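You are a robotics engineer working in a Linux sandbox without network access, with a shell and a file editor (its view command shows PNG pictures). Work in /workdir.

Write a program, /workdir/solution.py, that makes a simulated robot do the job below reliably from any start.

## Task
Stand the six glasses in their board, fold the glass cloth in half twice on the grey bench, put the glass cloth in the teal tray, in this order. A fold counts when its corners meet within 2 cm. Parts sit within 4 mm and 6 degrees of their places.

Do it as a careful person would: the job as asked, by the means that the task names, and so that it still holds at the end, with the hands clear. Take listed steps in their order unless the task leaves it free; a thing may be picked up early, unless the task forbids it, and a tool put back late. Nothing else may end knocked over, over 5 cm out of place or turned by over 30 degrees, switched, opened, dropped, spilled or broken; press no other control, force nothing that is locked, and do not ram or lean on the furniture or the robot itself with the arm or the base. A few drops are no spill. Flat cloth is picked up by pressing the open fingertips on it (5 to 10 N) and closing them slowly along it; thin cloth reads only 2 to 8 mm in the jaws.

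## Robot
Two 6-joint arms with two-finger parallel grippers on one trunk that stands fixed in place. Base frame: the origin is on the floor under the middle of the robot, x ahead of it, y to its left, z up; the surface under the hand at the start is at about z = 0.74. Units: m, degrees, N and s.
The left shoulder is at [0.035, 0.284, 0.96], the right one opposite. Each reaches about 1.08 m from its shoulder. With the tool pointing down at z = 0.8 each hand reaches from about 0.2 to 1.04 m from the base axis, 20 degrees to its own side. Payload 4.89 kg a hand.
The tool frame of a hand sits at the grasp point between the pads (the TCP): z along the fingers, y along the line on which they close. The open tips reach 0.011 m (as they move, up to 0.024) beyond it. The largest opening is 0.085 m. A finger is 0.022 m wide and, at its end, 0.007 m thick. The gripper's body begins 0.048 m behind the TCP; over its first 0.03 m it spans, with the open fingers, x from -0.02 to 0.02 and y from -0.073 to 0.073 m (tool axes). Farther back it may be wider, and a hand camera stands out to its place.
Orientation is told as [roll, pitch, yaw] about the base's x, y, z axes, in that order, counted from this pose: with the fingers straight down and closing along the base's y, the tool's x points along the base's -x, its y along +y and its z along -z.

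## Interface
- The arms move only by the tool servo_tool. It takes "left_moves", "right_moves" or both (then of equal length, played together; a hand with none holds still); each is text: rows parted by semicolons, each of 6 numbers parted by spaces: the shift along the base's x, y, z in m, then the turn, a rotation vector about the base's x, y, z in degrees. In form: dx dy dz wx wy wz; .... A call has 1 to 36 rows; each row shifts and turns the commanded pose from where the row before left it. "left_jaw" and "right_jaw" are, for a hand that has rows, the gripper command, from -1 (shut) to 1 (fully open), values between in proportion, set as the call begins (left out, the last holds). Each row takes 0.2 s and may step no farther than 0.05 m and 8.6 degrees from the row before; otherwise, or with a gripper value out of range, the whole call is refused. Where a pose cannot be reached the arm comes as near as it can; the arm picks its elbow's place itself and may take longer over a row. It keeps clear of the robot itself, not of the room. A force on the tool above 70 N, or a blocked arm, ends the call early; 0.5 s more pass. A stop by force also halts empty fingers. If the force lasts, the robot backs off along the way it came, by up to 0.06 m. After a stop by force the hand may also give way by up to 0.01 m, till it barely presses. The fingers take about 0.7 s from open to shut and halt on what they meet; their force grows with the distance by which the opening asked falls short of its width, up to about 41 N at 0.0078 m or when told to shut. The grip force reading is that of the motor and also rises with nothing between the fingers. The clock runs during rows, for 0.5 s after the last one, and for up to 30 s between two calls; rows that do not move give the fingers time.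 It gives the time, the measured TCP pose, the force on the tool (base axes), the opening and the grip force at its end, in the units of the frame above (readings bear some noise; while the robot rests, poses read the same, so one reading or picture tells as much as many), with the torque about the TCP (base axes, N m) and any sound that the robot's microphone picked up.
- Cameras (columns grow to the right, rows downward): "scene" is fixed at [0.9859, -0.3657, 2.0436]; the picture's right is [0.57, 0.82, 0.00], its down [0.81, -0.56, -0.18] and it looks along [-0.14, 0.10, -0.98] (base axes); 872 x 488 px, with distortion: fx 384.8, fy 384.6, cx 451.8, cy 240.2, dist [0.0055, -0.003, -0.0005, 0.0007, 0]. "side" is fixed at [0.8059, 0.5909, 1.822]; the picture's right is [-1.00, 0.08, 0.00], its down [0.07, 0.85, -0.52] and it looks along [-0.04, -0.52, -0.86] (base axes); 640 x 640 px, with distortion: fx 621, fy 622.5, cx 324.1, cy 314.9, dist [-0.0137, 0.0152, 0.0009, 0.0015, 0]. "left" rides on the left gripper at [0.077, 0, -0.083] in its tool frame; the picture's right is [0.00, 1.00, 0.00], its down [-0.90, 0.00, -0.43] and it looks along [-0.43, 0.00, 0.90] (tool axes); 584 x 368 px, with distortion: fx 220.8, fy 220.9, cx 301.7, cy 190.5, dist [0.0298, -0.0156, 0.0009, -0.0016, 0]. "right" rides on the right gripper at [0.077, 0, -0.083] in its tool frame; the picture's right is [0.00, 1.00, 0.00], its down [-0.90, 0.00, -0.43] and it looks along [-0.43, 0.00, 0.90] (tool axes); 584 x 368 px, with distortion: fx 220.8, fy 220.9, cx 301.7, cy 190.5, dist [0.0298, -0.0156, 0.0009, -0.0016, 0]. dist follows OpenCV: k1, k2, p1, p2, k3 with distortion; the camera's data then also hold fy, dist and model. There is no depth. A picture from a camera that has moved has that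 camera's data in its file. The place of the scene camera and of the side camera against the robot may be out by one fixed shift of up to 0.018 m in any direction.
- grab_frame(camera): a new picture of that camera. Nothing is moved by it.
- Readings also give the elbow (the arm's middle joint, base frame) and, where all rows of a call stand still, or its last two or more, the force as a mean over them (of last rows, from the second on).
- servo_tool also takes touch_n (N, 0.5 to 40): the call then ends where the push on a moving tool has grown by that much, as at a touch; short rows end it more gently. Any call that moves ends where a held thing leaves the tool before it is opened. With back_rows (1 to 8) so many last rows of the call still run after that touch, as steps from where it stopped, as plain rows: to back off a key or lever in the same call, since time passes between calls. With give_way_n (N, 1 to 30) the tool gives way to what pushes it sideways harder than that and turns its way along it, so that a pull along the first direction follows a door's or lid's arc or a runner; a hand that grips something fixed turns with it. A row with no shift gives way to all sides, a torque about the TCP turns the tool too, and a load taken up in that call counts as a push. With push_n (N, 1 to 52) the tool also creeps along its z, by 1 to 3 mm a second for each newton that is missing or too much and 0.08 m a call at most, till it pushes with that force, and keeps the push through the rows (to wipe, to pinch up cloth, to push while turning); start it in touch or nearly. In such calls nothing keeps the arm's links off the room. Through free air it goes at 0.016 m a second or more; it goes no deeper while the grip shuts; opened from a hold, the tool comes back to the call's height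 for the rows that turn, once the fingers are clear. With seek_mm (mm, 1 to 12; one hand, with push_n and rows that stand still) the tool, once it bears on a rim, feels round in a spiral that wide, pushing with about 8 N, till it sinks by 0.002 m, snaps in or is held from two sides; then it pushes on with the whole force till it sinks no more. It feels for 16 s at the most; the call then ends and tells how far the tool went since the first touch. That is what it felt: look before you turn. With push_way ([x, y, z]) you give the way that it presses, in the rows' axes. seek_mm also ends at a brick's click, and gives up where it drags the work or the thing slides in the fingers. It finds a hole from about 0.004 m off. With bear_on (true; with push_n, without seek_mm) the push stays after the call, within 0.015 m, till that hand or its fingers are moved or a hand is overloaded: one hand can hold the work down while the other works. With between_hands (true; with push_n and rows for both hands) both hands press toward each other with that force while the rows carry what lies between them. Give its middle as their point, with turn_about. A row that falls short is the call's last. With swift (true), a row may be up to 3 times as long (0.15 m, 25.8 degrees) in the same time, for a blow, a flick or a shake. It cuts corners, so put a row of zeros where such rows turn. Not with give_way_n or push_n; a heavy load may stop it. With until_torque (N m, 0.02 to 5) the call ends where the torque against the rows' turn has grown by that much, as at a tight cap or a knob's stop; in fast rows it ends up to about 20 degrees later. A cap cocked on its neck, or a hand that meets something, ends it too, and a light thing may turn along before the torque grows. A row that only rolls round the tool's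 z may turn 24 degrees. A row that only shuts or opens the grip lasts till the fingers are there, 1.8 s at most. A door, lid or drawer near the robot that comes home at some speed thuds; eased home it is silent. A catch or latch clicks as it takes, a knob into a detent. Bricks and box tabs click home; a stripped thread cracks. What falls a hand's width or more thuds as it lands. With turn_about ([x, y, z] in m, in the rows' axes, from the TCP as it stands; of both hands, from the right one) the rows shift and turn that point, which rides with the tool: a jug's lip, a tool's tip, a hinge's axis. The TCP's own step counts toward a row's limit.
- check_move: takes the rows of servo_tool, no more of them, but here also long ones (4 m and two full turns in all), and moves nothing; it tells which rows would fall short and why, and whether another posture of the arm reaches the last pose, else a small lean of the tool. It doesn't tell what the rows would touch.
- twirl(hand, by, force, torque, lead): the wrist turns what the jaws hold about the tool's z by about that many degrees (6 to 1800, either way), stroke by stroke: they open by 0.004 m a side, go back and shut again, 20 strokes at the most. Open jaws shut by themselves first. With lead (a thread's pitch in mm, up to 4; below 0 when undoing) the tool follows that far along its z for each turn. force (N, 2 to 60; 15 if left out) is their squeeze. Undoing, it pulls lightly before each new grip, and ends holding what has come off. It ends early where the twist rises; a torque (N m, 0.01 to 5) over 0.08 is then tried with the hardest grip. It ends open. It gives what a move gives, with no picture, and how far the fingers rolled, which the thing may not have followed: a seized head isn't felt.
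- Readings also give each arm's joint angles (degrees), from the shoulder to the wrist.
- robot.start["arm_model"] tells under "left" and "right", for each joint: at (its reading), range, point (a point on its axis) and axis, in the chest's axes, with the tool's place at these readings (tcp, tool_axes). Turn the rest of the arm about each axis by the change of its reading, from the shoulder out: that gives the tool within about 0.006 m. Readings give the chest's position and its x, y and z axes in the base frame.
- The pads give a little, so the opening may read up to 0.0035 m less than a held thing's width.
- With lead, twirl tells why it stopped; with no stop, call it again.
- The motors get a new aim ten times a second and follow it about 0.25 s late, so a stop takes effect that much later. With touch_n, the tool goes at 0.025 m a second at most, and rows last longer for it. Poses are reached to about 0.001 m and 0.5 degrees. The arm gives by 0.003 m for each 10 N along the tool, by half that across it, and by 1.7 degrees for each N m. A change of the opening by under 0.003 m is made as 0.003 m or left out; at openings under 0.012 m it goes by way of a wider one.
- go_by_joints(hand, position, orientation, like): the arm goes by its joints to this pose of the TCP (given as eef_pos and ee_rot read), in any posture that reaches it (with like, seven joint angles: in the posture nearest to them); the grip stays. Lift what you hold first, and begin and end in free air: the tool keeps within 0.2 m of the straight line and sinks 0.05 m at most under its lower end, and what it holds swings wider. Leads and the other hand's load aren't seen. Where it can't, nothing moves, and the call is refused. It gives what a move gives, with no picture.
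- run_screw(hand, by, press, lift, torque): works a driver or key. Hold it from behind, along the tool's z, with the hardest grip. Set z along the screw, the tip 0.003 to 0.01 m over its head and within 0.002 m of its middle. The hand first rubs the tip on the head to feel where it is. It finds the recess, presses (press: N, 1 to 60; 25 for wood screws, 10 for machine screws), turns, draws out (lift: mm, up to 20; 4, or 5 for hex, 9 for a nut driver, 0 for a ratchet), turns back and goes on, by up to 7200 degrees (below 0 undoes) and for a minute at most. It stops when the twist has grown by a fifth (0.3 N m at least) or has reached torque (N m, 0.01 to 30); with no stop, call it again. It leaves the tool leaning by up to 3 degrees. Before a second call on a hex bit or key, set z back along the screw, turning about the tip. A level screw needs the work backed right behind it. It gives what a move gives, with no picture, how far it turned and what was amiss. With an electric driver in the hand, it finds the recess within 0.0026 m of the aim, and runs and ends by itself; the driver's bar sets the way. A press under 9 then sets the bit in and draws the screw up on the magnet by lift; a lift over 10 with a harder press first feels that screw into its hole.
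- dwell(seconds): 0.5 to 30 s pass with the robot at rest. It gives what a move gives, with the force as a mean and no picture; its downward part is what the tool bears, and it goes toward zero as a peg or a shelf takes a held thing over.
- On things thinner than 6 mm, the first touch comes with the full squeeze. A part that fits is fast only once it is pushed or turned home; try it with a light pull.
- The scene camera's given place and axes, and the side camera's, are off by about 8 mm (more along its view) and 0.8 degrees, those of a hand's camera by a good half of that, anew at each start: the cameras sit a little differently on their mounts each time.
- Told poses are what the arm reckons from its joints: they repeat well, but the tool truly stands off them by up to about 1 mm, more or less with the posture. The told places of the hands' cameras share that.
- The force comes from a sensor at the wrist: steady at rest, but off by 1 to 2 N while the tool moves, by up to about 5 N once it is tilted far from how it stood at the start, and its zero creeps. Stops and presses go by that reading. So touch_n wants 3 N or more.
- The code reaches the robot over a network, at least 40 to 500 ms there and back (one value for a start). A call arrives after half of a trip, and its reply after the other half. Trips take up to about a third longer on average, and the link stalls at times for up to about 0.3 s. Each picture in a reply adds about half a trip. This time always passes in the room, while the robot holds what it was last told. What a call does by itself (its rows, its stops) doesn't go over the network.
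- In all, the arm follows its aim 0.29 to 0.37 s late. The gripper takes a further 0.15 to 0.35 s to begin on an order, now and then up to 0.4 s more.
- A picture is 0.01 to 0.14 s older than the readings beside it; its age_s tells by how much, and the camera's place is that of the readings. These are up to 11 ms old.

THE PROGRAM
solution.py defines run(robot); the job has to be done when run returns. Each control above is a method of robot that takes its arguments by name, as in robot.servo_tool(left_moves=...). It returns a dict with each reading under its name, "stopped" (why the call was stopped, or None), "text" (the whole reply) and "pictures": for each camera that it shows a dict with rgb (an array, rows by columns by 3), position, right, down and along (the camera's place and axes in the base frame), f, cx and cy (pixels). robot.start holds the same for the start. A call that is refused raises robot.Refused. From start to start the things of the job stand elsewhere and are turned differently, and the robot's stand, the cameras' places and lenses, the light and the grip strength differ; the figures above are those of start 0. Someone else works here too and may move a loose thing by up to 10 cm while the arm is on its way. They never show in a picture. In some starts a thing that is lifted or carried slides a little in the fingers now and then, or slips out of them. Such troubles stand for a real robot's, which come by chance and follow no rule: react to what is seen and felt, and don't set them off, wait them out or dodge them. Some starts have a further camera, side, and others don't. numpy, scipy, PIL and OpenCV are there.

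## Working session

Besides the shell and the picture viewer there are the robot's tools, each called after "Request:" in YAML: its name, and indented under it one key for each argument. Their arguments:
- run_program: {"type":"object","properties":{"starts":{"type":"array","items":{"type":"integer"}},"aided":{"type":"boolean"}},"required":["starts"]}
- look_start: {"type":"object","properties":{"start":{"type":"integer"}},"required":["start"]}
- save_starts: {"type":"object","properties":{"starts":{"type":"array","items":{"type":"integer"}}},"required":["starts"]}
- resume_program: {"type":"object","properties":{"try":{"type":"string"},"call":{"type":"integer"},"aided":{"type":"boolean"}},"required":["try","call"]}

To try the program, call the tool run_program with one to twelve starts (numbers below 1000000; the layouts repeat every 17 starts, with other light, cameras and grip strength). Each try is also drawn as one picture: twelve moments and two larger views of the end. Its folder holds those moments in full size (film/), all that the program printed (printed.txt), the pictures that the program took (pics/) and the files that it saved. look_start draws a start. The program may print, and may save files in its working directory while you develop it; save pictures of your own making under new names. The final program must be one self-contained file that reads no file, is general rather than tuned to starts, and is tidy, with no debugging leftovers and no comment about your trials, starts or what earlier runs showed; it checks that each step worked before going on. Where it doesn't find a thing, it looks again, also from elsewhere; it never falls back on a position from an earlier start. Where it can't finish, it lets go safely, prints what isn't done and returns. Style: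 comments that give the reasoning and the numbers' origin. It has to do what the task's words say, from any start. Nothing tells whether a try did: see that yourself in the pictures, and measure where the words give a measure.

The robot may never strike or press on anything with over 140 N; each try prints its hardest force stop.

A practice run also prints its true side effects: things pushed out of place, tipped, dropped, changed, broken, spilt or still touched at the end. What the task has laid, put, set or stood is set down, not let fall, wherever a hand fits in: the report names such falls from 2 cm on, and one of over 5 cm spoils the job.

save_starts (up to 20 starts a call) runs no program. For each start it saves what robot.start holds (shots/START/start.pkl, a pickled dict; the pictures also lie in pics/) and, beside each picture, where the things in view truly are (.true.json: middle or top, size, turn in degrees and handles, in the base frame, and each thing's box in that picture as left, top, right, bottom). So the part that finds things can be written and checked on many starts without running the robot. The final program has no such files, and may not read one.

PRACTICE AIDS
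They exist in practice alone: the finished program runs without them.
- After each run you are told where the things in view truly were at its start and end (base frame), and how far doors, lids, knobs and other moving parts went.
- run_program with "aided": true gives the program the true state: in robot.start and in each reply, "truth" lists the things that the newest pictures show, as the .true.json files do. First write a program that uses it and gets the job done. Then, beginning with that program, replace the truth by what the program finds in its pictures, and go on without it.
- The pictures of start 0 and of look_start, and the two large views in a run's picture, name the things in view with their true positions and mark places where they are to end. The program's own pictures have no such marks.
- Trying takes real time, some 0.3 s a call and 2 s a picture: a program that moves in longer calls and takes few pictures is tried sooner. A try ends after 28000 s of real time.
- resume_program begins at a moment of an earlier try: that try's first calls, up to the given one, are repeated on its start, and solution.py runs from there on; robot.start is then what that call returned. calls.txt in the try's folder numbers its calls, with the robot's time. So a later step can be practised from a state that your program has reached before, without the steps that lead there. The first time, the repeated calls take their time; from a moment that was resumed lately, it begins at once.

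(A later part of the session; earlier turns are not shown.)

```bash
cd /workdir; cat src/50_sheet.py src/90_run.py
```

```text
# ---------------------------------------------------------------- the cloth's shape

def red_line(view, p):
    """The shift that brings a hand's fingertips at a pose sideways onto the nearest red line."""
    along = heading(p[5])
    shifts = np.arange(-CHECK / 2, CHECK / 2, 0.0005)[:, None] * across(along)
    points = (p[:3] + axes(p)[:, 2] * tip_reach(0.0))[:2] + shifts[:, None] + np.linspace(-0.022, 0.006, 15)[:, None] * along
    pixels = view.project(at(points, TOP + 0.002))
    valid = view.sample(view.clear, pixels) > 0.99
    red = np.sum(valid * view.sample(view.red, pixels), axis=1) / np.maximum(valid.sum(1), 3)
    print("  aim %.1f" % (1000 * shifts[np.argmax(ndimage.gaussian_filter1d(red, 2.0))] @ across(along)), end="")  # DEV
    return shifts[np.argmax(ndimage.gaussian_filter1d(red, 2.0))]


class Sheet:
    """The cloth as it lies, seen from above. `along` is its long way, `deep` its short way."""

    def __init__(self, bench, views, around, height=0.003):
        self.views, self.z = views, TOP + height
        self.grid = grid = Grid(np.asarray(around) - 0.36, np.asarray(around) + 0.36, 0.0015)
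        likeness, seen = bench.cloth_map(views, grid, self.z)
        self.mask = largest_patch(ndimage.binary_opening(ndimage.gaussian_filter(likeness, 1.0) > 0.5))
        self.area = self.mask.sum() * grid.cell ** 2
        if self.area < 0.004:
            raise Mishap("the cloth is not where it was expected")
        self.inside = grid.depth(self.mask)
        self.whole = seen[(self.inside < 0) & (self.inside > -0.006)].mean() > 0.95
        contours = cv2.findContours(self.mask.astype(np.uint8), cv2.RETR_EXTERNAL, cv2.CHAIN_APPROX_NONE)[0]
        self.outline = max(contours, key=len)[:, 0, ::-1] * grid.cell + grid.low
        middle, size, turn = cv2.minAreaRect((self.outline * 1000).astype(np.float32))
        self.middle, self.length = np.array(middle) / 1000, max(size) / 1000
        self.deep = heading(wrap(turn + 90 * (size[0] > size[1]), 180.0))       # away from the robot
        self.along = across(self.deep)

    def reach(self, starts, way):
        """How far it is from points to the outline in a direction; 0 for points that are off the cloth."""
        steps = np.arange(0.0, 0.5, 0.0005)
        depths = self.grid.read(self.inside, np.asarray(starts)[..., None, :] + steps[:, None] * way, -1.0)
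        return steps[np.argmax(depths < 0, axis=-1)]

    def sides(self, way, marks, middle=None):
        """Where the outline lies before and behind the middle in a direction, at marks across that direction."""
        starts = (self.middle if middle is None else middle) + np.asarray(marks)[:, None] * across(way)
        return -self.reach(starts, -way), self.reach(starts, way)

    def farthest(self, way):
        return self.outline[np.argmax(self.outline @ way)]

    def near(self, point, radius):
        return self.grid.xy[self.mask & (np.linalg.norm(self.grid.xy - point, axis=2) < radius)]

    def angle_at(self, tip, radius):
        return 360.0 * len(self.near(tip, radius)) * self.grid.cell ** 2 / (math.pi * radius ** 2)

    def hold_at(self, tip):
        """The place nearest to a corner that has room for both fingertips (25 mm), and the bearings of its hems."""
        inward = unit(self.near(tip, 0.06).mean(0) - tip)
        spots = tip + np.arange(0.026, 0.052, 0.001)[:, None] * inward
        spot = spots[np.argmax(np.minimum(self.grid.read(self.inside, spots), 0.025))]
        return spot, [bearing(inward) - 45, bearing(inward) + 45]

    def corners(self):
        """Tips of the outline with how far each is from a right angle (degrees), the best first."""
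        def angles(count):
            before, after = (np.roll(self.outline, k, axis=0) - self.outline for k in (count, -count))
            inward = self.grid.read(self.inside, self.outline + (before + after) / 3) > 0
            cosine = np.sum(before * after, 1) / np.maximum(np.linalg.norm(before, axis=1) * np.linalg.norm(after, axis=1), 1e-9)
            return np.where(inward, np.degrees(np.arccos(np.clip(cosine, -1, 1))), 180.0)

        # Judged by arms of 2.5 and 5 cm; blur rounds the short ones.
        sharpness = (angles(15) + angles(30)) / 2
        found = []
        while sharpness.min() < 170 and len(found) < 8:
            tip = self.outline[np.argmin(sharpness)]
            k = np.argmin(sharpness)
            found.append(((abs(angles(15)[k] - 95) + abs(angles(30)[k] - 90)) / 2, tip))
            sharpness[np.linalg.norm(self.outline - tip, axis=1) < 0.05] = 180.0
        return sorted(found, key=lambda f: f[0])

    def long_edge(self):
        """The corners of a long edge of a cloth that lies more than half open, or None; the best comes first.

        A pleat may kink the edge by 4 cm, and a corner that a hand has left is seldom quite square.
        """
        tips = [(miss, tip) for miss, tip in self.corners() if miss < 35] if self.area > 0.53 * LONG * SHORT else []
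        edges = []
        for (miss, a), (other_miss, b) in itertools.combinations(tips, 2):
            off_outline = np.abs(self.grid.read(self.inside, np.linspace(a, b, 30))).max()
            if miss < 20 and abs(norm(a - b) - LONG) < 0.03 and off_outline < 0.045 and abs(unit(a - b)[1]) > 0.5:
                # The edge nearer to the robot has trailed, so its corners are the less likely to be turned over.
                edges.append((miss + other_miss + 100 * (a[0] + b[0]), a, b))
        return min(edges, key=lambda edge: edge[0])[1:] if edges else None

    def top_flap(self):
        """The long edge of the upper flap of a cloth that lies folded on its diagonal, or None.

        The flaps are two right triangles, which overlap in the middle. Their red lines run 22 degrees apart,
        and the lines seen in the overlap are those of the upper one.
        """
        ends = [self.farthest(np.array([0.0, side])) for side in (1.0, -1.0)]
        along, middle = unit(ends[0] - ends[1]), (ends[0] + ends[1]) / 2
        trailing = across(along)
        edges = []
        for side, far_end in zip((1.0, -1.0), ends[::-1]):
            half = self.outline[side * (self.outline - middle) @ along > 0.02]
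            edges.append((half[np.argmax(half @ (trailing + 0.3 * side * along))], far_end))
        notch = (edges[0][0] + edges[1][0]) / 2 - 0.085 * trailing
        overlap = self.grid.fill(np.array([notch, middle + 0.16 * along + 0.03 * trailing, middle - 0.16 * along + 0.03 * trailing]))
        red = self.grid.mosaic(self.views, lambda v: v.red, self.z)[0]
        slope = ndimage.gaussian_filter(red, 1.3, order=(1, 0)) + 1j * ndimage.gaussian_filter(red, 1.3, order=(0, 1))
        # Four times the angle makes both sets of lines of a flap point the same way.
        lines = np.sum((slope ** 4 / (np.abs(slope) ** 2 + 1e-12))[overlap & (self.inside > 0.01)])
        agreement = [math.cos(np.angle(lines) - 4 * math.radians(bearing(tip - end))) for tip, end in edges]
        tip, end = edges[int(np.argmax(agreement))]
        print("  flaps", np.round(edges, 3).tolist(), np.round(agreement, 2), "%.3f" % norm(tip - end), self.angle_at(tip, 0.05))  # DEV
        return (tip, end) if LONG - 0.07 < norm(tip - end) < LONG + 0.03 else None

    def middle_line(self):
        """If the cloth lies open: a point of its long middle line 3 cm inside each end. Else None.

        They are measured from the near edge, which trailed and so lies clean; the far one may be turned over.
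        """
        marks = np.linspace(-0.19, 0.19, 20)
        near, far = self.sides(self.deep, marks)
        slope, offset = np.polyfit(marks, near, 1)
        deep = unit(self.deep - slope * self.along)
        line = self.middle + offset * self.deep + SHORT / 2 * deep
        right, left = self.sides(across(deep), np.linspace(-0.03, 0.13, 9), line)
        crooked = np.abs(near - offset - slope * marks).max()
        print("  flat? crooked %.3f depth %.3f..%.3f width" % (crooked, (far - near).min(), (far - near).max()), (left - right).round(3))  # DEV
        if crooked > 0.011 or (far - near).min() < 0.22 or np.abs(left - right - LONG).max() > 0.016:
            return None
        spots = [line + (ends[1:3].mean() - 0.03 * side) * across(deep) for ends, side in ((left, 1), (right, -1))]
        return [spot + (SHORT / 2 + self.sides(deep, np.linspace(-0.012, 0.012, 7), spot)[0].mean()) * deep for spot in spots]

    def misfit(self, length, width):
        """How far the layers of a fold stand out beyond each other, going by its outline."""
        near, far = self.sides(self.deep, np.linspace(-0.5, 0.5, 15) * (length - 0.04))
        right, left = self.sides(self.along, np.linspace(-0.5, 0.5, 9) * (width - 0.04))
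        # Blur and the cloth's thickness make a perfect fold look 4 mm wider and 9 mm longer.
        over = [left - right - length - 0.009, far - near - width - 0.004]
        print("  oversize", (1000 * over[0]).round(), (1000 * over[1]).round())  # DEV
        return max(max(side.max(), -np.median(side)) for side in over)

    def centre(self):
        """The middle of a strip, from its ends and sides."""
        return (self.middle + np.mean(self.sides(self.along, np.linspace(-0.03, 0.03, 9))) * self.along
                + np.mean(self.sides(self.deep, np.linspace(-0.05, 0.05, 9))) * self.deep)

    def end(self, way):
        """The middle of a strip's end, going by the open side: on the crease the fingers have left pleats."""
        inner = self.middle + (LONG / 2 - 0.04) * way
        inner = inner + (self.sides(self.deep, np.linspace(-0.015, 0.015, 7), inner)[0].mean() + SHORT / 4 + 0.002) * self.deep
        return inner + (self.sides(way, np.linspace(-0.02, 0.02, 7), inner)[1].mean() - 0.004) * way


# ---------------------------------------------------------------- the job

def run(robot):
    arms = Arms(robot)
    eyes = Eyes(arms)
    bench = Bench(arms, eyes)
    glasses, cloth = Glasses(arms, eyes, bench), Cloth(arms, eyes, bench)
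    to_do = [("find the bench, the board and the tray", bench.survey),
             ("stand the six glasses in the board", glasses.stand_all),
             ("fold the cloth twice and lay it in the tray", cloth.fold_and_put_away),
             ("see that the glasses still stand in the board", glasses.stand_all)]
    try:
        while to_do:
            to_do[0][1]()
            to_do.pop(0)
            arms.park()
    except Exception as trouble:        # whatever it was, nothing may be left in the hands
        print("Stopped: %s" % trouble)
        for release in (glasses.put_down, cloth.set_down, arms.park):
            try:
                release()
            except (Trouble, Mishap) as further:
                print("Could not withdraw: %s" % further)
    print("Not done: " + "; ".join(name for name, _ in to_do) if to_do else "The job is done.")
```

```bash
cd /workdir; sed -n 1,290p src/60_cloth.py
```

```text
# ---------------------------------------------------------------- the cloth

PINCH = 0.035           # the opening for a pinch
# What shut fingers read: up to 0.7 mm on nothing, up to 1.8 mm on a mere hem, which slips under the cloth's
# weight, and 2 mm or more on a ridge.
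EMPTY, HEM = 0.0008, 0.00185
PINCH_PITCHES = (0, -8, 8, -16, 16, -24, 24)      # tried in turn where an upright hand does not reach or fit
PRESS = dict(push_n=8, push_way=[0, 0, -1])     # the task asks for 5 to 10 N
FINGERTIPS = (0.0, 0.0, tip_reach(0.0))
DIAGONAL = math.hypot(LONG, SHORT)
LAYER = 0.0023          # the thickness of a layer, as they lie on each other
# How far the outline of a fold may exceed its size for the corners to be surely, or likely, within 2 cm.
SURE, LIKELY = 0.009, 0.013
OVERHANG = 0.03         # how far the strip's left end is to stand out over the bench
LOW = 0.008             # the fingertips' height for laying cloth down


class Cloth:
    """Spreads the cloth, folds it twice and lays it in the tray.

    Cloth that is lowered onto the bench tucks its end under, and its layers slide on each other. So it is
    hung before the bench's near edge and drawn on over that edge, which leaves it flat and its layers even.
    Each step begins with a look and is chosen by the shape that lies there, so a mishap only costs steps.
    """

    def __init__(self, arms, eyes, bench):
        self.arms, self.eyes, self.bench = arms, eyes, bench
        self.holding = []
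        self.laid_at = None
        self.folds = self.redraws = self.beginnings = 0
        self.crease = heading(0.0)      # the way in which the last crease faces

    # ------------------------------------------------------------ the steps

    def fold_and_put_away(self):
        """Works till the cloth, folded twice on the bench, lies in the tray."""
        self.bench.check_tray()
        steps = []
        for _ in range(60):
            try:
                self.set_down()
                sheet = self.find()
                step = self.next_step(sheet)
                if step is None:
                    return
                # A step that has not helped three times running will not; hanging the cloth up changes its state.
                steps.append(step)
                if steps[-4:] == [step] * 4:
                    steps[-1], self.folds = self.fold_on_diagonal, 0
                steps[-1](sheet)
            except Mishap as mishap:
                print("!mishap", str(mishap)[:60])  # DEV
                self.laid_at = None
        raise Trouble("the cloth could not be folded")

    def next_step(self, sheet):
        """The step that suits the cloth as it lies; None if nothing is left to do."""
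        in_tray = self.bench.in_tray(sheet.outline)
        if self.folds:
            miss = sheet.misfit(LONG / self.folds, SHORT / 2)
            if self.folds == 1:
                ready = 0.02 < sheet.end(sheet.along)[1] - self.bench.left < 0.05 and abs(bearing(sheet.deep)) < 8
            else:
                # A packet is hung at least once: that opens corners which flopped back in the turning.
                ready = self.redraws > 0
            # A strip can be put right from far off. In a packet that far off the crease lies wrong, and stays so.
            if (miss > SURE or not ready) and miss < 0.05 / self.folds and self.redraws < 2 and not in_tray:
                return self.redraw
            # Beginning anew has its own risks, so what is likely to do is kept, the more readily each time.
            if miss > LIKELY + 0.002 * (self.beginnings - 1) or not ready:
                self.folds = 0
        if self.folds == 2:
            return self.lay_in_tray if in_tray < 0.97 else None
        if self.folds == 1:
            return self.fold_across
        if sheet.middle_line():
            return self.fold_along
        return self.spread if sheet.long_edge() else self.fold_on_diagonal

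    def fold_on_diagonal(self, sheet):
        """Hangs the cloth by a corner; its lowest point is then the opposite one. Lays it down by these two,
        which leaves a long edge of its upper flap free, and spreads it by that.

        What looks like a corner of a heap is often a fold. The lowest point is a corner all the same, so if
        the cloth hangs too short it is put down and taken by that point.
        """
        tips = [tip for _, tip in sheet.corners()]
        # Hung by a corner, 0.22 m up, the cloth trails 0.32 to 0.39 m behind the hand.
        for least in (0.33, 0.305, 0.305, 0.305):
            backward = self.take_first(sheet, tips)
            tail, tip, length = self.draw_tail(sheet, backward)
            if length > least:
                break
            self.drop_tail(tip)
            sheet = self.find()
            tips = [corner for _, corner in sorted(sheet.corners(), key=lambda c: c[0] + 1000 * norm(c[1] - tip))]
        else:
            raise Mishap("no corner of the cloth was found")
        spot, hems = tail.hold_at(tip)
        self.pinch({"left": (spot, min(hems, key=lambda hem: abs(hem + 60)))}, tail)
        # Each hold is 4 to 5 cm inside its corner; across the weave the cloth gives by a few hundredths.
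        span = self.hang_taut({"left": -90.0, "right": wrap(90 + backward)}, DIAGONAL - 0.11, DIAGONAL + 0.01)
        self.draw_on(span, 0.21, 0.05, 0.1)
        sheet = self.find()
        if edge := sheet.top_flap():
            self.spread(sheet, edge)

    def take_first(self, sheet, tips):
        """Pinches the first tip that the right hand can, or else anywhere; gives the hand's yaw against the hem.

        The ridge runs along a hem: one on the bias is springy, and slips from the fingers.
        """
        inner = sheet.grid.xy[sheet.inside > 0.02][::200]
        for spot, hems in itertools.chain(map(sheet.hold_at, tips), ((spot, [0.0]) for spot in inner)):
            for hem in sorted(hems, key=lambda hem: abs(wrap(hem, 180.0))):
                yaw = wrap(hem, 180.0)
                if self.pinch_pose("right", spot, yaw) is not None:
                    print("  corner", spot, "%.0f" % yaw)  # DEV
                    self.arms.park(["left"])
                    self.pinch({"right": (spot, yaw)}, sheet)
                    return yaw - hem
        raise Mishap("the cloth cannot be reached")

    def draw_tail(self, sheet, backward):
        """Hangs the cloth from the right hand and trails it over the bench; gives it, its tip and how far that is."""
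        arms, edge = self.arms, self.bench.edge
        # Drawn aslant toward the tray, the tail keeps off the glasses and the arms keep off each other.
        end = np.array([edge + 0.41, rectangle(self.bench.tray, TRAY)[:, 1].max() + 0.01])
        start = np.array([edge - 0.05, end[1] + 0.27])
        yaw = wrap(bearing(start - end) + backward)
        above = [self.tips("right", xy, DIAGONAL + 0.01, yaw) for xy in (sheet.middle, start)]
        self.carry({"right": [raised(arms.aim["right"], 0.08), *above, self.tips("right", start, 0.22, yaw)]}, 0.2)
        self.carry({"right": self.tips("right", end, 0.22, yaw)}, 0.16)
        self.dev("tail")  # DEV
        expected = end + 0.3 * unit(start - end)
        tail = Sheet(self.bench, [self.eyes.look_at("left", at(expected, TOP), 0.35, 0.0)], expected)
        tip = tail.outline[np.argmax(np.linalg.norm(tail.outline - end, axis=1))]
        print("  tail", tip, "%.0f length %.3f" % (tail.angle_at(tip, 0.05), norm(tip - end)))  # DEV
        return tail, tip, norm(tip - end)

    def drop_tail(self, tip):
        """Puts the held end down where there is room, as far from the tip as it can without dragging that."""
        arms, grid = self.arms, self.bench.grid
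        held = self.fingertips("right")[:2]
        score = np.minimum(self.room(), 0.06) - 0.3 * np.linalg.norm(grid.xy - held, axis=2)
        spot = grid.peak(score * (np.linalg.norm(grid.xy - tip, axis=2) < norm(held - tip) + 0.06) + 1.0 * (self.room() > 0.04))
        arms.park(["left"])
        self.carry({"right": [self.tips("right", spot, height, arms.aim["right"][5]) for height in (0.12, 0.02)]}, 0.18)
        self.let_go(0.0)
        self.laid_at = (spot + tip) / 2, (abs(spot - tip)[0] + 0.08, 0.3)

    def spread(self, sheet, edge=None):
        """Hangs the cloth by the corners of a long edge and lays it down open."""
        self.pinch(self.facing([sheet.hold_at(tip)[0] for tip in edge or sheet.long_edge()]), sheet)
        span = self.hang_taut({"left": -90.0, "right": 90.0}, LONG - 0.1, LONG)
        self.draw_on(span, 0.25, 0.05, LONG / 2)

    def fold_along(self, sheet):
        """Lifts the open cloth by its long middle line, so that its halves hang together, and lays it down."""
        self.dev("line", line=sheet.middle_line())  # DEV
        self.pinch(self.facing(sheet.middle_line()), sheet, on_line=True)
        self.folds, self.redraws, self.beginnings = 1, 0, self.beginnings + 1
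        forward = -across(unit((self.fingertips("left") - self.fingertips("right"))[:2]))
        self.lay_strip(self.hang(forward, heading(0.0), peel=False))

    def fold_across(self, sheet):
        """Takes the strip's left end by its middle and turns it over onto the right end."""
        inward, yaw = -sheet.along, bearing(sheet.deep)
        self.take_end(sheet)
        self.folds, self.redraws, self.crease = 2, 0, sheet.along
        start = self.fingertips("left")
        held = (start[:2] - sheet.end(sheet.along)) @ inward
        goal = at(sheet.end(inward) - held * inward, TOP + 0.022)
        way = []
        for part in np.linspace(0.0, 1.0, 21)[1:]:
            # Up and down at nearly 45 degrees the cloth hangs plumb: it neither pulls nor slides on itself.
            point = start + part * (goal - start) + (0.0, 0.0, min(0.15, 0.34 * part, 0.34 * (1 - part)))
            way.append(self.tips("left", point, point[2] - TOP, yaw, (45 - 100 * part) * inward))
        self.carry({"left": way}, 0.12)
        self.dev("over", "left")  # DEV
        self.let_go(0.025 * inward)
        self.laid_at = sheet.middle + LONG / 4 * inward, (SHORT / 2, LONG / 2)

    def take_end(self, sheet):
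        """Gets a finger under the end that overhangs the bench, lifts that a little, and shuts on its faces.

        A pinch from above would often leave the lower layer behind.
        """
        arms, inward = self.arms, -sheet.along
        end = sheet.end(sheet.along)
        spot = np.array([end[0], max(end[1] - 0.022, self.bench.left + 0.008)])

        def lower_tip(back, height):
            return placed(at(spot - back * inward, TOP + height), (0.0, 0.02, tip_reach(0.04)), bearing(sheet.deep), 45 * inward)

        arms.park(["right"])
        arms.travel({"left": lower_tip(0.02, 0.04)}, {"left": OPEN})
        self.check_unmoved(sheet, [self.eyes.look("left")])
        arms.go({"left": [lower_tip(0.02, -0.016), lower_tip(0.0, -0.016)]}, speed=0.08, wait=1)
        arms.grip({"left": 0.04})
        self.dev("under", "left")  # DEV
        arms.go({"left": lower_tip(0.0, 0.004)}, speed=0.05, wait=1)
        arms.grip({"left": 0.0}, wait=6)
        print("  end %.1f mm, overhang %.3f" % (1000 * arms.width("left"), end[1] - self.bench.left), self.fingertips("left"))  # DEV
        self.dev("shut", "left")  # DEV
        self.holding = ["left"]
        if not self.holds("left"):
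            self.let_go(0.0)
            raise Mishap("the strip's end was missed")

    def redraw(self, sheet):
        """Hangs a fold by its crease once more, which lets the layers fall even, and lays it square to the edge."""
        self.redraws += 1
        marks = {h: SIDE[h] * (sheet.length / 2 - 0.035) for h in HANDS} if self.folds == 1 else {"left": 0.0}
        span = self.hang(self.take_crease(sheet, marks), heading(0.0), peel=True)
        if self.folds == 1:
            self.lay_strip(span)
        else:
            self.draw_on(0.0, LONG / 2 - 0.02, 0.03, SHORT / 4, ahead=0.025, liked=-0.05)

    def hang(self, forward, wanted, peel):
        """Lifts the crease that is held and turns it from the way that it faces to the way wanted.

        One that is peeled off the bench goes back on its way up. Gives how far apart the hands are.
        """
        arms, depth = self.arms, (SHORT, LONG)[self.folds - 1] / 2
        self.crease = wanted
        held = [self.fingertips(h)[:2] for h in self.holding]
        middle, span = np.mean(held, axis=0) - peel * 0.75 * depth * forward, norm(held[0] - held[-1])

        def pose_at(hand, turn):
            xy = middle + SIDE[hand] * span / 2 * across(heading(bearing(forward) + turn))
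            yaw = arms.aim[hand][5] + turn
            return self.tips(hand, xy, depth + 0.02, yaw, pitch_of(arms.aim[hand]) * heading(yaw))

        turns = np.linspace(0.0, wrap(bearing(wanted) - bearing(forward)), 10)
        self.carry({h: pose_at(h, 0.0) for h in self.holding}, 0.15)
        self.carry({h: [pose_at(h, turn) for turn in turns] for h in self.holding}, 0.1, 0)
        return span

    def lay_strip(self, span):
        """Draws the strip on, with its left end standing out over the bench's left edge."""
        # The fingers hold 2 cm of each half, and 3 cm inside each end once any pleat is drawn out.
        self.draw_on(max(span + 0.002, LONG - 0.07), SHORT / 2 - 0.02, 0.015, LONG / 2, roll=30.0,
                     ys=[self.bench.left + OVERHANG - LONG / 2], slants=[0])

    def lay_in_tray(self, sheet):
        """Hangs the packet before the bench and trails it over the tray's near rim, which keeps the layers even."""
        bench = self.bench
        bench.check_tray()
        way = heading(wrap(bench.tray[2], 180.0))
        self.hang(self.take_crease(sheet, {"right": 0.0}), way, peel=True)
        end, yaw = bench.tray[:2] + 0.088 * way, self.arms.aim["right"][5]
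        start = end - (end[0] - bench.edge + 0.04) / way[0] * way
        for height in (LONG / 2 + 0.05, 0.06):
            self.carry({"right": self.tips("right", start, height, yaw)}, 0.15)
        self.carry({"right": [self.tips("right", end - 0.11 * way, 0.06, yaw),
                              self.tips("right", end, TRAY_FLOOR - TOP + LOW, yaw)]}, 0.12, 2)
        self.dev("laid")  # DEV
        self.let_go(0.012 * way)
        self.laid_at = bench.tray[:2], (LONG / 2, SHORT / 2)

    # ------------------------------------------------------------ seeing

    def find(self):
        """Looks at the cloth from straight above where it was laid, or else wherever it is."""
        arms, bench = self.arms, self.bench
        for farther in (0.0, 0.04, 0.06, 0.08, 0.14):
            if self.laid_at is None:
                patch = largest_patch(bench.cloth_map(bench.overview(HANDS), bench.grid, TOP + 0.01)[0] > 0.5)
                if patch.sum() * bench.grid.cell ** 2 < 0.004:
                    continue
                cells = bench.grid.xy[patch]
                self.laid_at = (cells.min(0) + cells.max(0)) / 2, np.ptp(cells, axis=0)
            (middle, size), self.laid_at = self.laid_at, None
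            # Between the picture's top and the fingers a camera sees about as deep as it is high.
            distance, wide = max(0.28, size[0] + 0.08) + farther, size[1] > 0.3
            # Each hand looks at the end that it will take, so that the errors of its arm cancel.
            poses = {h: self.eyes.viewpoint(h, at(middle + [0.0, 0.16 * SIDE[h]], TOP), distance, 0.0) for h in HANDS}
            if wide and all(p is not None for p in poses.values()):
                arms.travel(poses, {h: OPEN for h in HANDS})
                views = [self.eyes.look(h) for h in HANDS]
            else:
                arms.park(["left"])
                views = [self.eyes.look_at("right", at(middle, TOP), distance, 0.0)]
            try:
                sheet = Sheet(bench, views, middle, (0.003 if wide else 0.007) + (TRAY_FLOOR - TOP) * bench.in_tray(middle))
            except Mishap:
```

```bash
cd /workdir; sed -n 291,560p src/60_cloth.py
```

```text
                continue
            self.dev("found" if sheet.whole else "partly")  # DEV
            if sheet.whole:
                return sheet
            self.laid_at = (sheet.middle, np.ptp(sheet.outline, axis=0)) if farther != 0.06 else None
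        raise Trouble("the cloth was not found on the bench")

    def check_unmoved(self, sheet, views):
        """A last look from just over the pinch: the cloth has to lie where the sheet has it."""
        likeness, seen = self.bench.cloth_map(views, sheet.grid, sheet.z)
        gone = np.sum(seen & (sheet.inside > 0.012) & (likeness < 0.3)) * sheet.grid.cell ** 2
        come = seen & (sheet.inside < -0.012) & (likeness > 0.7)  # DEV
        if gone > 0 or come.sum() > 200: print("  moved? gone %.1f come %.1f cm2" % (gone * 1e4, come.sum() * 0.0225))  # DEV
        if gone > 0.0008:
            raise Mishap("the cloth has moved")

    def room(self):
        """The distance from each cell of the bench to its edge, the board or the tray."""
        bench = self.bench
        return bench.grid.depth(bench.top() & ~bench.grid.fill(rectangle(bench.board, BOARD))
                                & ~bench.grid.fill(rectangle(bench.tray, TRAY)))

    def lane(self, span, hang, margin, half_width, ahead=0.0, liked=-0.03, ys=np.arange(-0.2, 0.25, 0.01), slants=range(-15, 16, 5)):
        """Where the hands are to end, span apart, so that what trails lies a margin inside the bench's edge.

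        half_width is that of the trailing end, ahead the room wanted beyond the hands, liked the best y. Where the
        board or the tray is in the way, one hand may go farther than the other, or the margin is given up.
        """
        bench, grid = self.bench, self.bench.grid
        # The fingers' links have to keep off the glasses, so the board counts as 12 mm larger.
        things = grid.fill(rectangle(bench.board, np.array(BOARD) + 0.024)) | grid.fill(rectangle(bench.tray, TRAY))
        on_the_way = np.minimum.accumulate(grid.depth(~things), axis=0)
        y, depth, slant = np.meshgrid(ys, hang + margin + np.arange(-0.15, 0.06, 0.002),
                                      np.radians(slants), indexing="ij")
        middle, along = np.stack([bench.edge + depth, y], -1), np.stack([np.sin(slant), np.cos(slant)], -1)

        def room_at(marks):
            return grid.read(on_the_way, (middle + (ahead, 0.0))[..., None, :] + np.array(marks)[:, None] * along[..., None, :]).min(-1)

        # The cloth's leading edge may come close to things; a held corner sticks out 3 cm, and can drag the tray along.
        room = np.minimum(room_at(np.linspace(-1, 1, 15) * max(span / 2, half_width)) - 0.003, room_at([-span / 2, span / 2]) - 0.04)
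        inside = depth - hang - half_width * np.abs(np.sin(slant))
        score = (np.minimum(5 * room, 0.3 * np.minimum(room, 0.05)) - np.abs(inside - margin)
                 - 0.08 * np.abs(slant) - 0.05 * np.abs(y - liked))
        best = np.unravel_index(np.argmax(score), score.shape)
        print("  lane y %.3f inside %.3f room %.3f slant %.0f" % (y[best], inside[best], room[best], math.degrees(slant[best])))  # DEV
        return {h: middle[best] + SIDE[h] * span / 2 * along[best] for h in HANDS}, -across(along[best])

    def is_feasible(self, hand, p, opening):
        """True if the hand gets there and keeps off the glasses, its fingertips on the bench or the tray's floor."""
        bench, grid, linkage = self.bench, self.bench.grid, self.arms.linkage[hand]
        if not (linkage.reaches(p) and linkage.reaches(raised(p, 0.08))):
            return False
        tips = p[:3] + np.array([(0.0, side * (opening / 2 + 0.004), tip_reach(opening)) for side in (-1, 1)]) @ axes(p).T
        in_tray = grid.depth(grid.fill(rectangle(bench.tray, TRAY))) - 0.008
        glasses = at(holes_of(bench.board), SEAT + GLASS_HEIGHT)
        return (max(grid.read(room, tips).min() for room in (self.room(), in_tray)) > 0.012
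                and clearance(p, hand_points(opening), glasses) > 0.006)

    # ------------------------------------------------------------ handling

    def tips(self, hand, xy, height, yaw, lean=(0.0, 0.0)):
        """The pose with the shut fingertips so high over a point of the bench."""
        p = self.arms.linkage[hand].eased(at(xy, TOP + height), FINGERTIPS, yaw, lean)
        if p is None:
            raise Mishap("the %s hand does not reach %s" % (hand, np.round(xy, 2)))
        return p

    def pinch_pose(self, hand, spot, yaw):
        """The pose just over a pinch, pitched if need be but with both fingertips level; or None."""
        for pitch in PINCH_PITCHES:
            z = TOP + 0.004 + 0.011 * abs(math.sin(math.radians(pitch)))
            p = placed(at(spot, z), (0, 0, tip_reach(PINCH)), yaw, pitch * heading(yaw))
            if self.is_feasible(hand, p, PINCH):
                return p
        return None

    def pinch(self, spots, sheet, on_line=False):
        """Presses the open fingertips on the cloth and shuts them, again if need be, till they hold a ridge.

        spots maps a hand to a place and a yaw. With on_line, the pinch is set on the nearest red line.
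        """
        arms = self.arms
        poses = {h: self.pinch_pose(h, *spot) for h, spot in spots.items()}
        if any(p is None for p in poses.values()):
            raise Mishap("there is no room to pinch the cloth")
        arms.travel({h: raised(p, 0.04) for h, p in poses.items()}, {h: PINCH for h in poses})
        views = {h: self.eyes.look(h) for h in poses}
        self.check_unmoved(sheet, list(views.values()))
        if on_line:
            poses = {h: shifted(p, red_line(views[h], p)) for h, p in poses.items()}
        self.holding += poses
        self.press(poses, PINCH)
        for opening, hand in itertools.product((PINCH + 0.006, PINCH + 0.012, PINCH + 0.012), poses):
            if arms.width(hand) <= HEM:
                self.unpinch({hand: poses[hand]}, opening)
                if not on_line:
                    poses[hand] = shifted(poses[hand], 0.005 * unit(sheet.near(poses[hand][:2], 0.06).mean(0) - poses[hand][:2]))
                self.press({hand: poses[hand]}, opening)
        if min(map(arms.width, poses)) <= HEM:
            self.unpinch(poses, PINCH + 0.006)
            self.holding = [h for h in self.holding if h not in poses]
            raise Mishap("the pinch missed")

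    def unpinch(self, poses, opening):
        """Opened while they press, the fingertips lay back what they had drawn in."""
        self.arms.grip({h: opening for h in poses}, wait=3, **PRESS)
        self.arms.go({h: raised(p, 0.04) for h, p in poses.items()}, speed=0.1, wait=1)

    def press(self, poses, opening):
        arms = self.arms
        arms.go({h: raised(p, 0.008) for h, p in poses.items()}, speed=0.1, opening={h: opening for h in poses}, wait=1)
        arms.go(poses, ramp=0, touch_n=6)
        self.bear_down(poses)
        arms.grip({h: 0.0 for h in poses}, wait=1, **PRESS)
        print("  pinch w%.0f" % (1000 * opening), ["%.1f" % (1000 * arms.width(h)) for h in poses])  # DEV

    def bear_down(self, hands):
        """A touch stops both hands, so each then feels its own way down onto the cloth."""
        for _ in range(3):
            self.arms.go({h: self.arms.aim[h] for h in hands}, wait=4, **PRESS)
            if min(self.arms.force(h)[2] for h in hands) > 5.6:
                break

    def take_crease(self, sheet, marks):
        """Takes folded cloth by its far edge, at marks along that; gives the way in which that edge faces.

        One fingertip pins the layers, so that they cannot slide, while the other scoops the crease up against it.
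        """
        arms = self.arms
        forward = max((sheet.deep, sheet.along, -sheet.along), key=lambda way: way @ self.crease)
        middle, thickness = sheet.centre(), LAYER * 2 ** self.folds
        openings = (0.038, 0.026, 0.014, 0.0)

        def poses_for(hand):
            edge = sheet.sides(forward, marks[hand] + np.linspace(-0.01, 0.01, 5), middle)[1].mean()
            pin = middle + marks[hand] * across(forward) + (edge - 0.026) * forward
            yaw = bearing(forward) - 90 * SIDE[hand]
            for pitch in PINCH_PITCHES:
                # Rolled by a degree for each millimetre of cloth, the scooping finger skims the bench.
                lean = pitch * heading(yaw) - 900 * thickness * forward
                point = at(pin, TOP + thickness - 0.002 + 0.011 * abs(math.sin(math.radians(pitch))))
                way = [placed(point, (0.0, -SIDE[hand] * opening / 2, tip_reach(opening)), yaw, lean) for opening in openings]
                if self.is_feasible(hand, way[0], openings[0]):
                    return way
            raise Mishap("there is no room to take the crease")

        ways = {h: poses_for(h) for h in marks}
        steps = [(opening, {h: way[k] for h, way in ways.items()}) for k, opening in enumerate(openings)]
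        opening, poses = steps[0]
        arms.park([h for h in HANDS if h not in marks])
        arms.travel({h: raised(p, 0.04) for h, p in poses.items()}, {h: opening for h in marks})
        self.check_unmoved(sheet, [self.eyes.look(h) for h in marks])
        arms.go({h: raised(p, 0.01) for h, p in poses.items()}, speed=0.1)
        arms.go(poses, ramp=0, touch_n=6)
        self.bear_down(marks)
        lower = {h: arms.aim[h][2] - p[2] for h, p in poses.items()}
        print("  pin", ["%.1f N %.1f" % (arms.force(h)[2], 1000 * lower[h]) for h in marks])  # DEV
        for opening, poses in steps[1:]:
            arms.go({h: raised(p, lower[h] + 0.0006) for h, p in poses.items()}, opening={h: opening for h in marks},
                    ramp=0, wait=1 if opening else 4)
        self.holding = list(marks)
        print("  retaken", ["%.1f mm %.1f N" % (1000 * arms.width(h), arms.force(h)[2]) for h in marks])  # DEV
        self.dev("retaken", "right")  # DEV
        if not all(self.holds(h) for h in marks):
            self.let_go(0.0)
            raise Mishap("the crease was missed")
        return forward

    @staticmethod
    def facing(spots):
        """Two places with the yaws at which the jaws shut across the line between them, the cameras outward."""
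        right, left = sorted(spots, key=lambda spot: spot[1])
        return {"left": (left, bearing(right - left)), "right": (right, bearing(left - right))}

    def holds(self, hand):
        return self.arms.width(hand) > EMPTY

    def carry(self, ways, speed, ramp=3):
        stopped = self.arms.go(ways, speed=speed, ramp=ramp, wait=2)
        if stopped or not all(self.holds(h) for h in self.holding):
            raise Mishap(stopped or "the cloth slipped from the fingers")

    def fingertips(self, hand):
        p = self.arms.aim[hand]
        return p[:3] + axes(p) @ FINGERTIPS

    def hang_taut(self, yaws, least, most):
        """Lifts the cloth clear with both hands and parts them till it pulls; gives how far apart they are."""
        arms = self.arms
        span = min(norm(self.fingertips("left") - self.fingertips("right")), most - 0.04)

        def apart(span):
            return {h: self.tips(h, (self.bench.edge + 0.12, SIDE[h] * span / 2 - 0.02), 0.33, yaws[h]) for h in HANDS}

        def pull():
            return (arms.force("right")[1] - arms.force("left")[1]) / 2

        self.carry({h: [raised(arms.aim[h], 0.06), p] for h, p in apart(span - 0.015).items()}, 0.18)
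        slack = pull()
        while span < most + 0.008:
            self.carry(apart(span), 0.1, 0)
            print("  span %.3f pull %.1f" % (span, pull() - slack))  # DEV
            if pull() - slack > 1.5:
                break
            span += 0.008
        self.dev("taut")  # DEV
        if not least < span < most:
            raise Mishap("the hands do not hold the corners that they should")
        return span - 0.002 * (pull() - slack)

    def draw_on(self, span, hang, margin, half_width, roll=0.0, **limits):
        """Hangs what the hands hold before the bench, draws it on, and lets go.

        hang is how far it trails. Rolled forward, the fingers leave the ridge lying the way it was drawn.
        """
        arms, edge, hands = self.arms, self.bench.edge, self.holding
        ends, forward = self.lane(span, hang, margin, half_width, **limits)
        yaws = {h: 90.0 * np.sign(arms.aim[h][5]) + bearing(forward) for h in hands}
        pitches = {h: pitch_of(arms.aim[h]) for h in hands}

        def poses_at(short, height):
            # A leaning hand's lowest corner needs more room.
            leans = {h: pitches[h] * heading(yaws[h]) - roll * forward for h in hands}
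            return {h: self.tips(h, ends[h] - short * forward, height + 0.00016 * norm(leans[h]), yaws[h], leans[h]) for h in hands}

        run_up = max(end[0] for end in ends.values()) - edge + 0.04
        for height in (min(self.fingertips(h)[2] for h in hands) - TOP, 0.025):
            self.carry(poses_at(run_up, height), 0.15)
        self.carry(poses_at(0.0, LOW), 0.12, 2)
        self.dev("drawn")  # DEV
        self.let_go(0.01 * forward)
        self.laid_at = (ends["left"] + ends["right"]) / 2 - (hang / 2 - 0.01) * forward, (hang + 0.04, max(span, 2 * half_width))

    def let_go(self, forward):
        """Opens a little and withdraws; a step forward first tips the pinched ridge over the way it was drawn."""
        arms = self.arms
        hands, self.holding = self.holding, []
        arms.grip({h: 0.024 for h in hands}, wait=2)
        ways = {}
        for h in hands:
            p = shifted(arms.aim[h], forward + np.zeros(2), 0.004)
            clear = p[:3] + axes(p) @ FINGERTIPS - 0.05 * axes(p)[:, 2]
            ways[h] = [p, self.tips(h, clear, clear[2] - TOP, p[5], p[3:5]), self.tips(h, clear, 0.12, p[5], pitch_of(p) * heading(p[5]))]
        arms.go(ways, speed=0.1, wait=1)
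        arms.resync(hands)

    def set_down(self):
        """Piles what is still held after a mishap on a free place, with the held corners laid out to the sides."""
        arms = self.arms
        self.holding = [h for h in self.holding if self.holds(h)]
        if not self.holding:
            return
        for h in set(HANDS) - set(self.holding):
            arms.grip({h: PINCH})       # it may still hold a thin edge
            arms.park([h])
        ends = self.lane(0.38, 0.1, 0.06, 0.2)[0]
        middle = (ends["left"] + ends["right"]) / 2
        up, down = {}, {}
        for h in self.holding:
            now, tips, yaw = arms.aim[h], self.fingertips(h), 90.0 * np.sign(arms.aim[h][5])
            over = middle + (0.0, 0.12 * SIDE[h] * (len(self.holding) == 2))
            up[h] = [self.tips(h, tips, max(tips[2] - TOP, 0.25), now[5]), self.tips(h, over, 0.5, yaw)]
            down[h] = [self.tips(h, over, 0.18, yaw), self.tips(h, ends[h], LOW, yaw)]
        arms.go(up, speed=0.18, ramp=3, wait=1)
        arms.resync(up)
        arms.go(down, speed=0.18, ramp=3)
        self.let_go(0.0)
```

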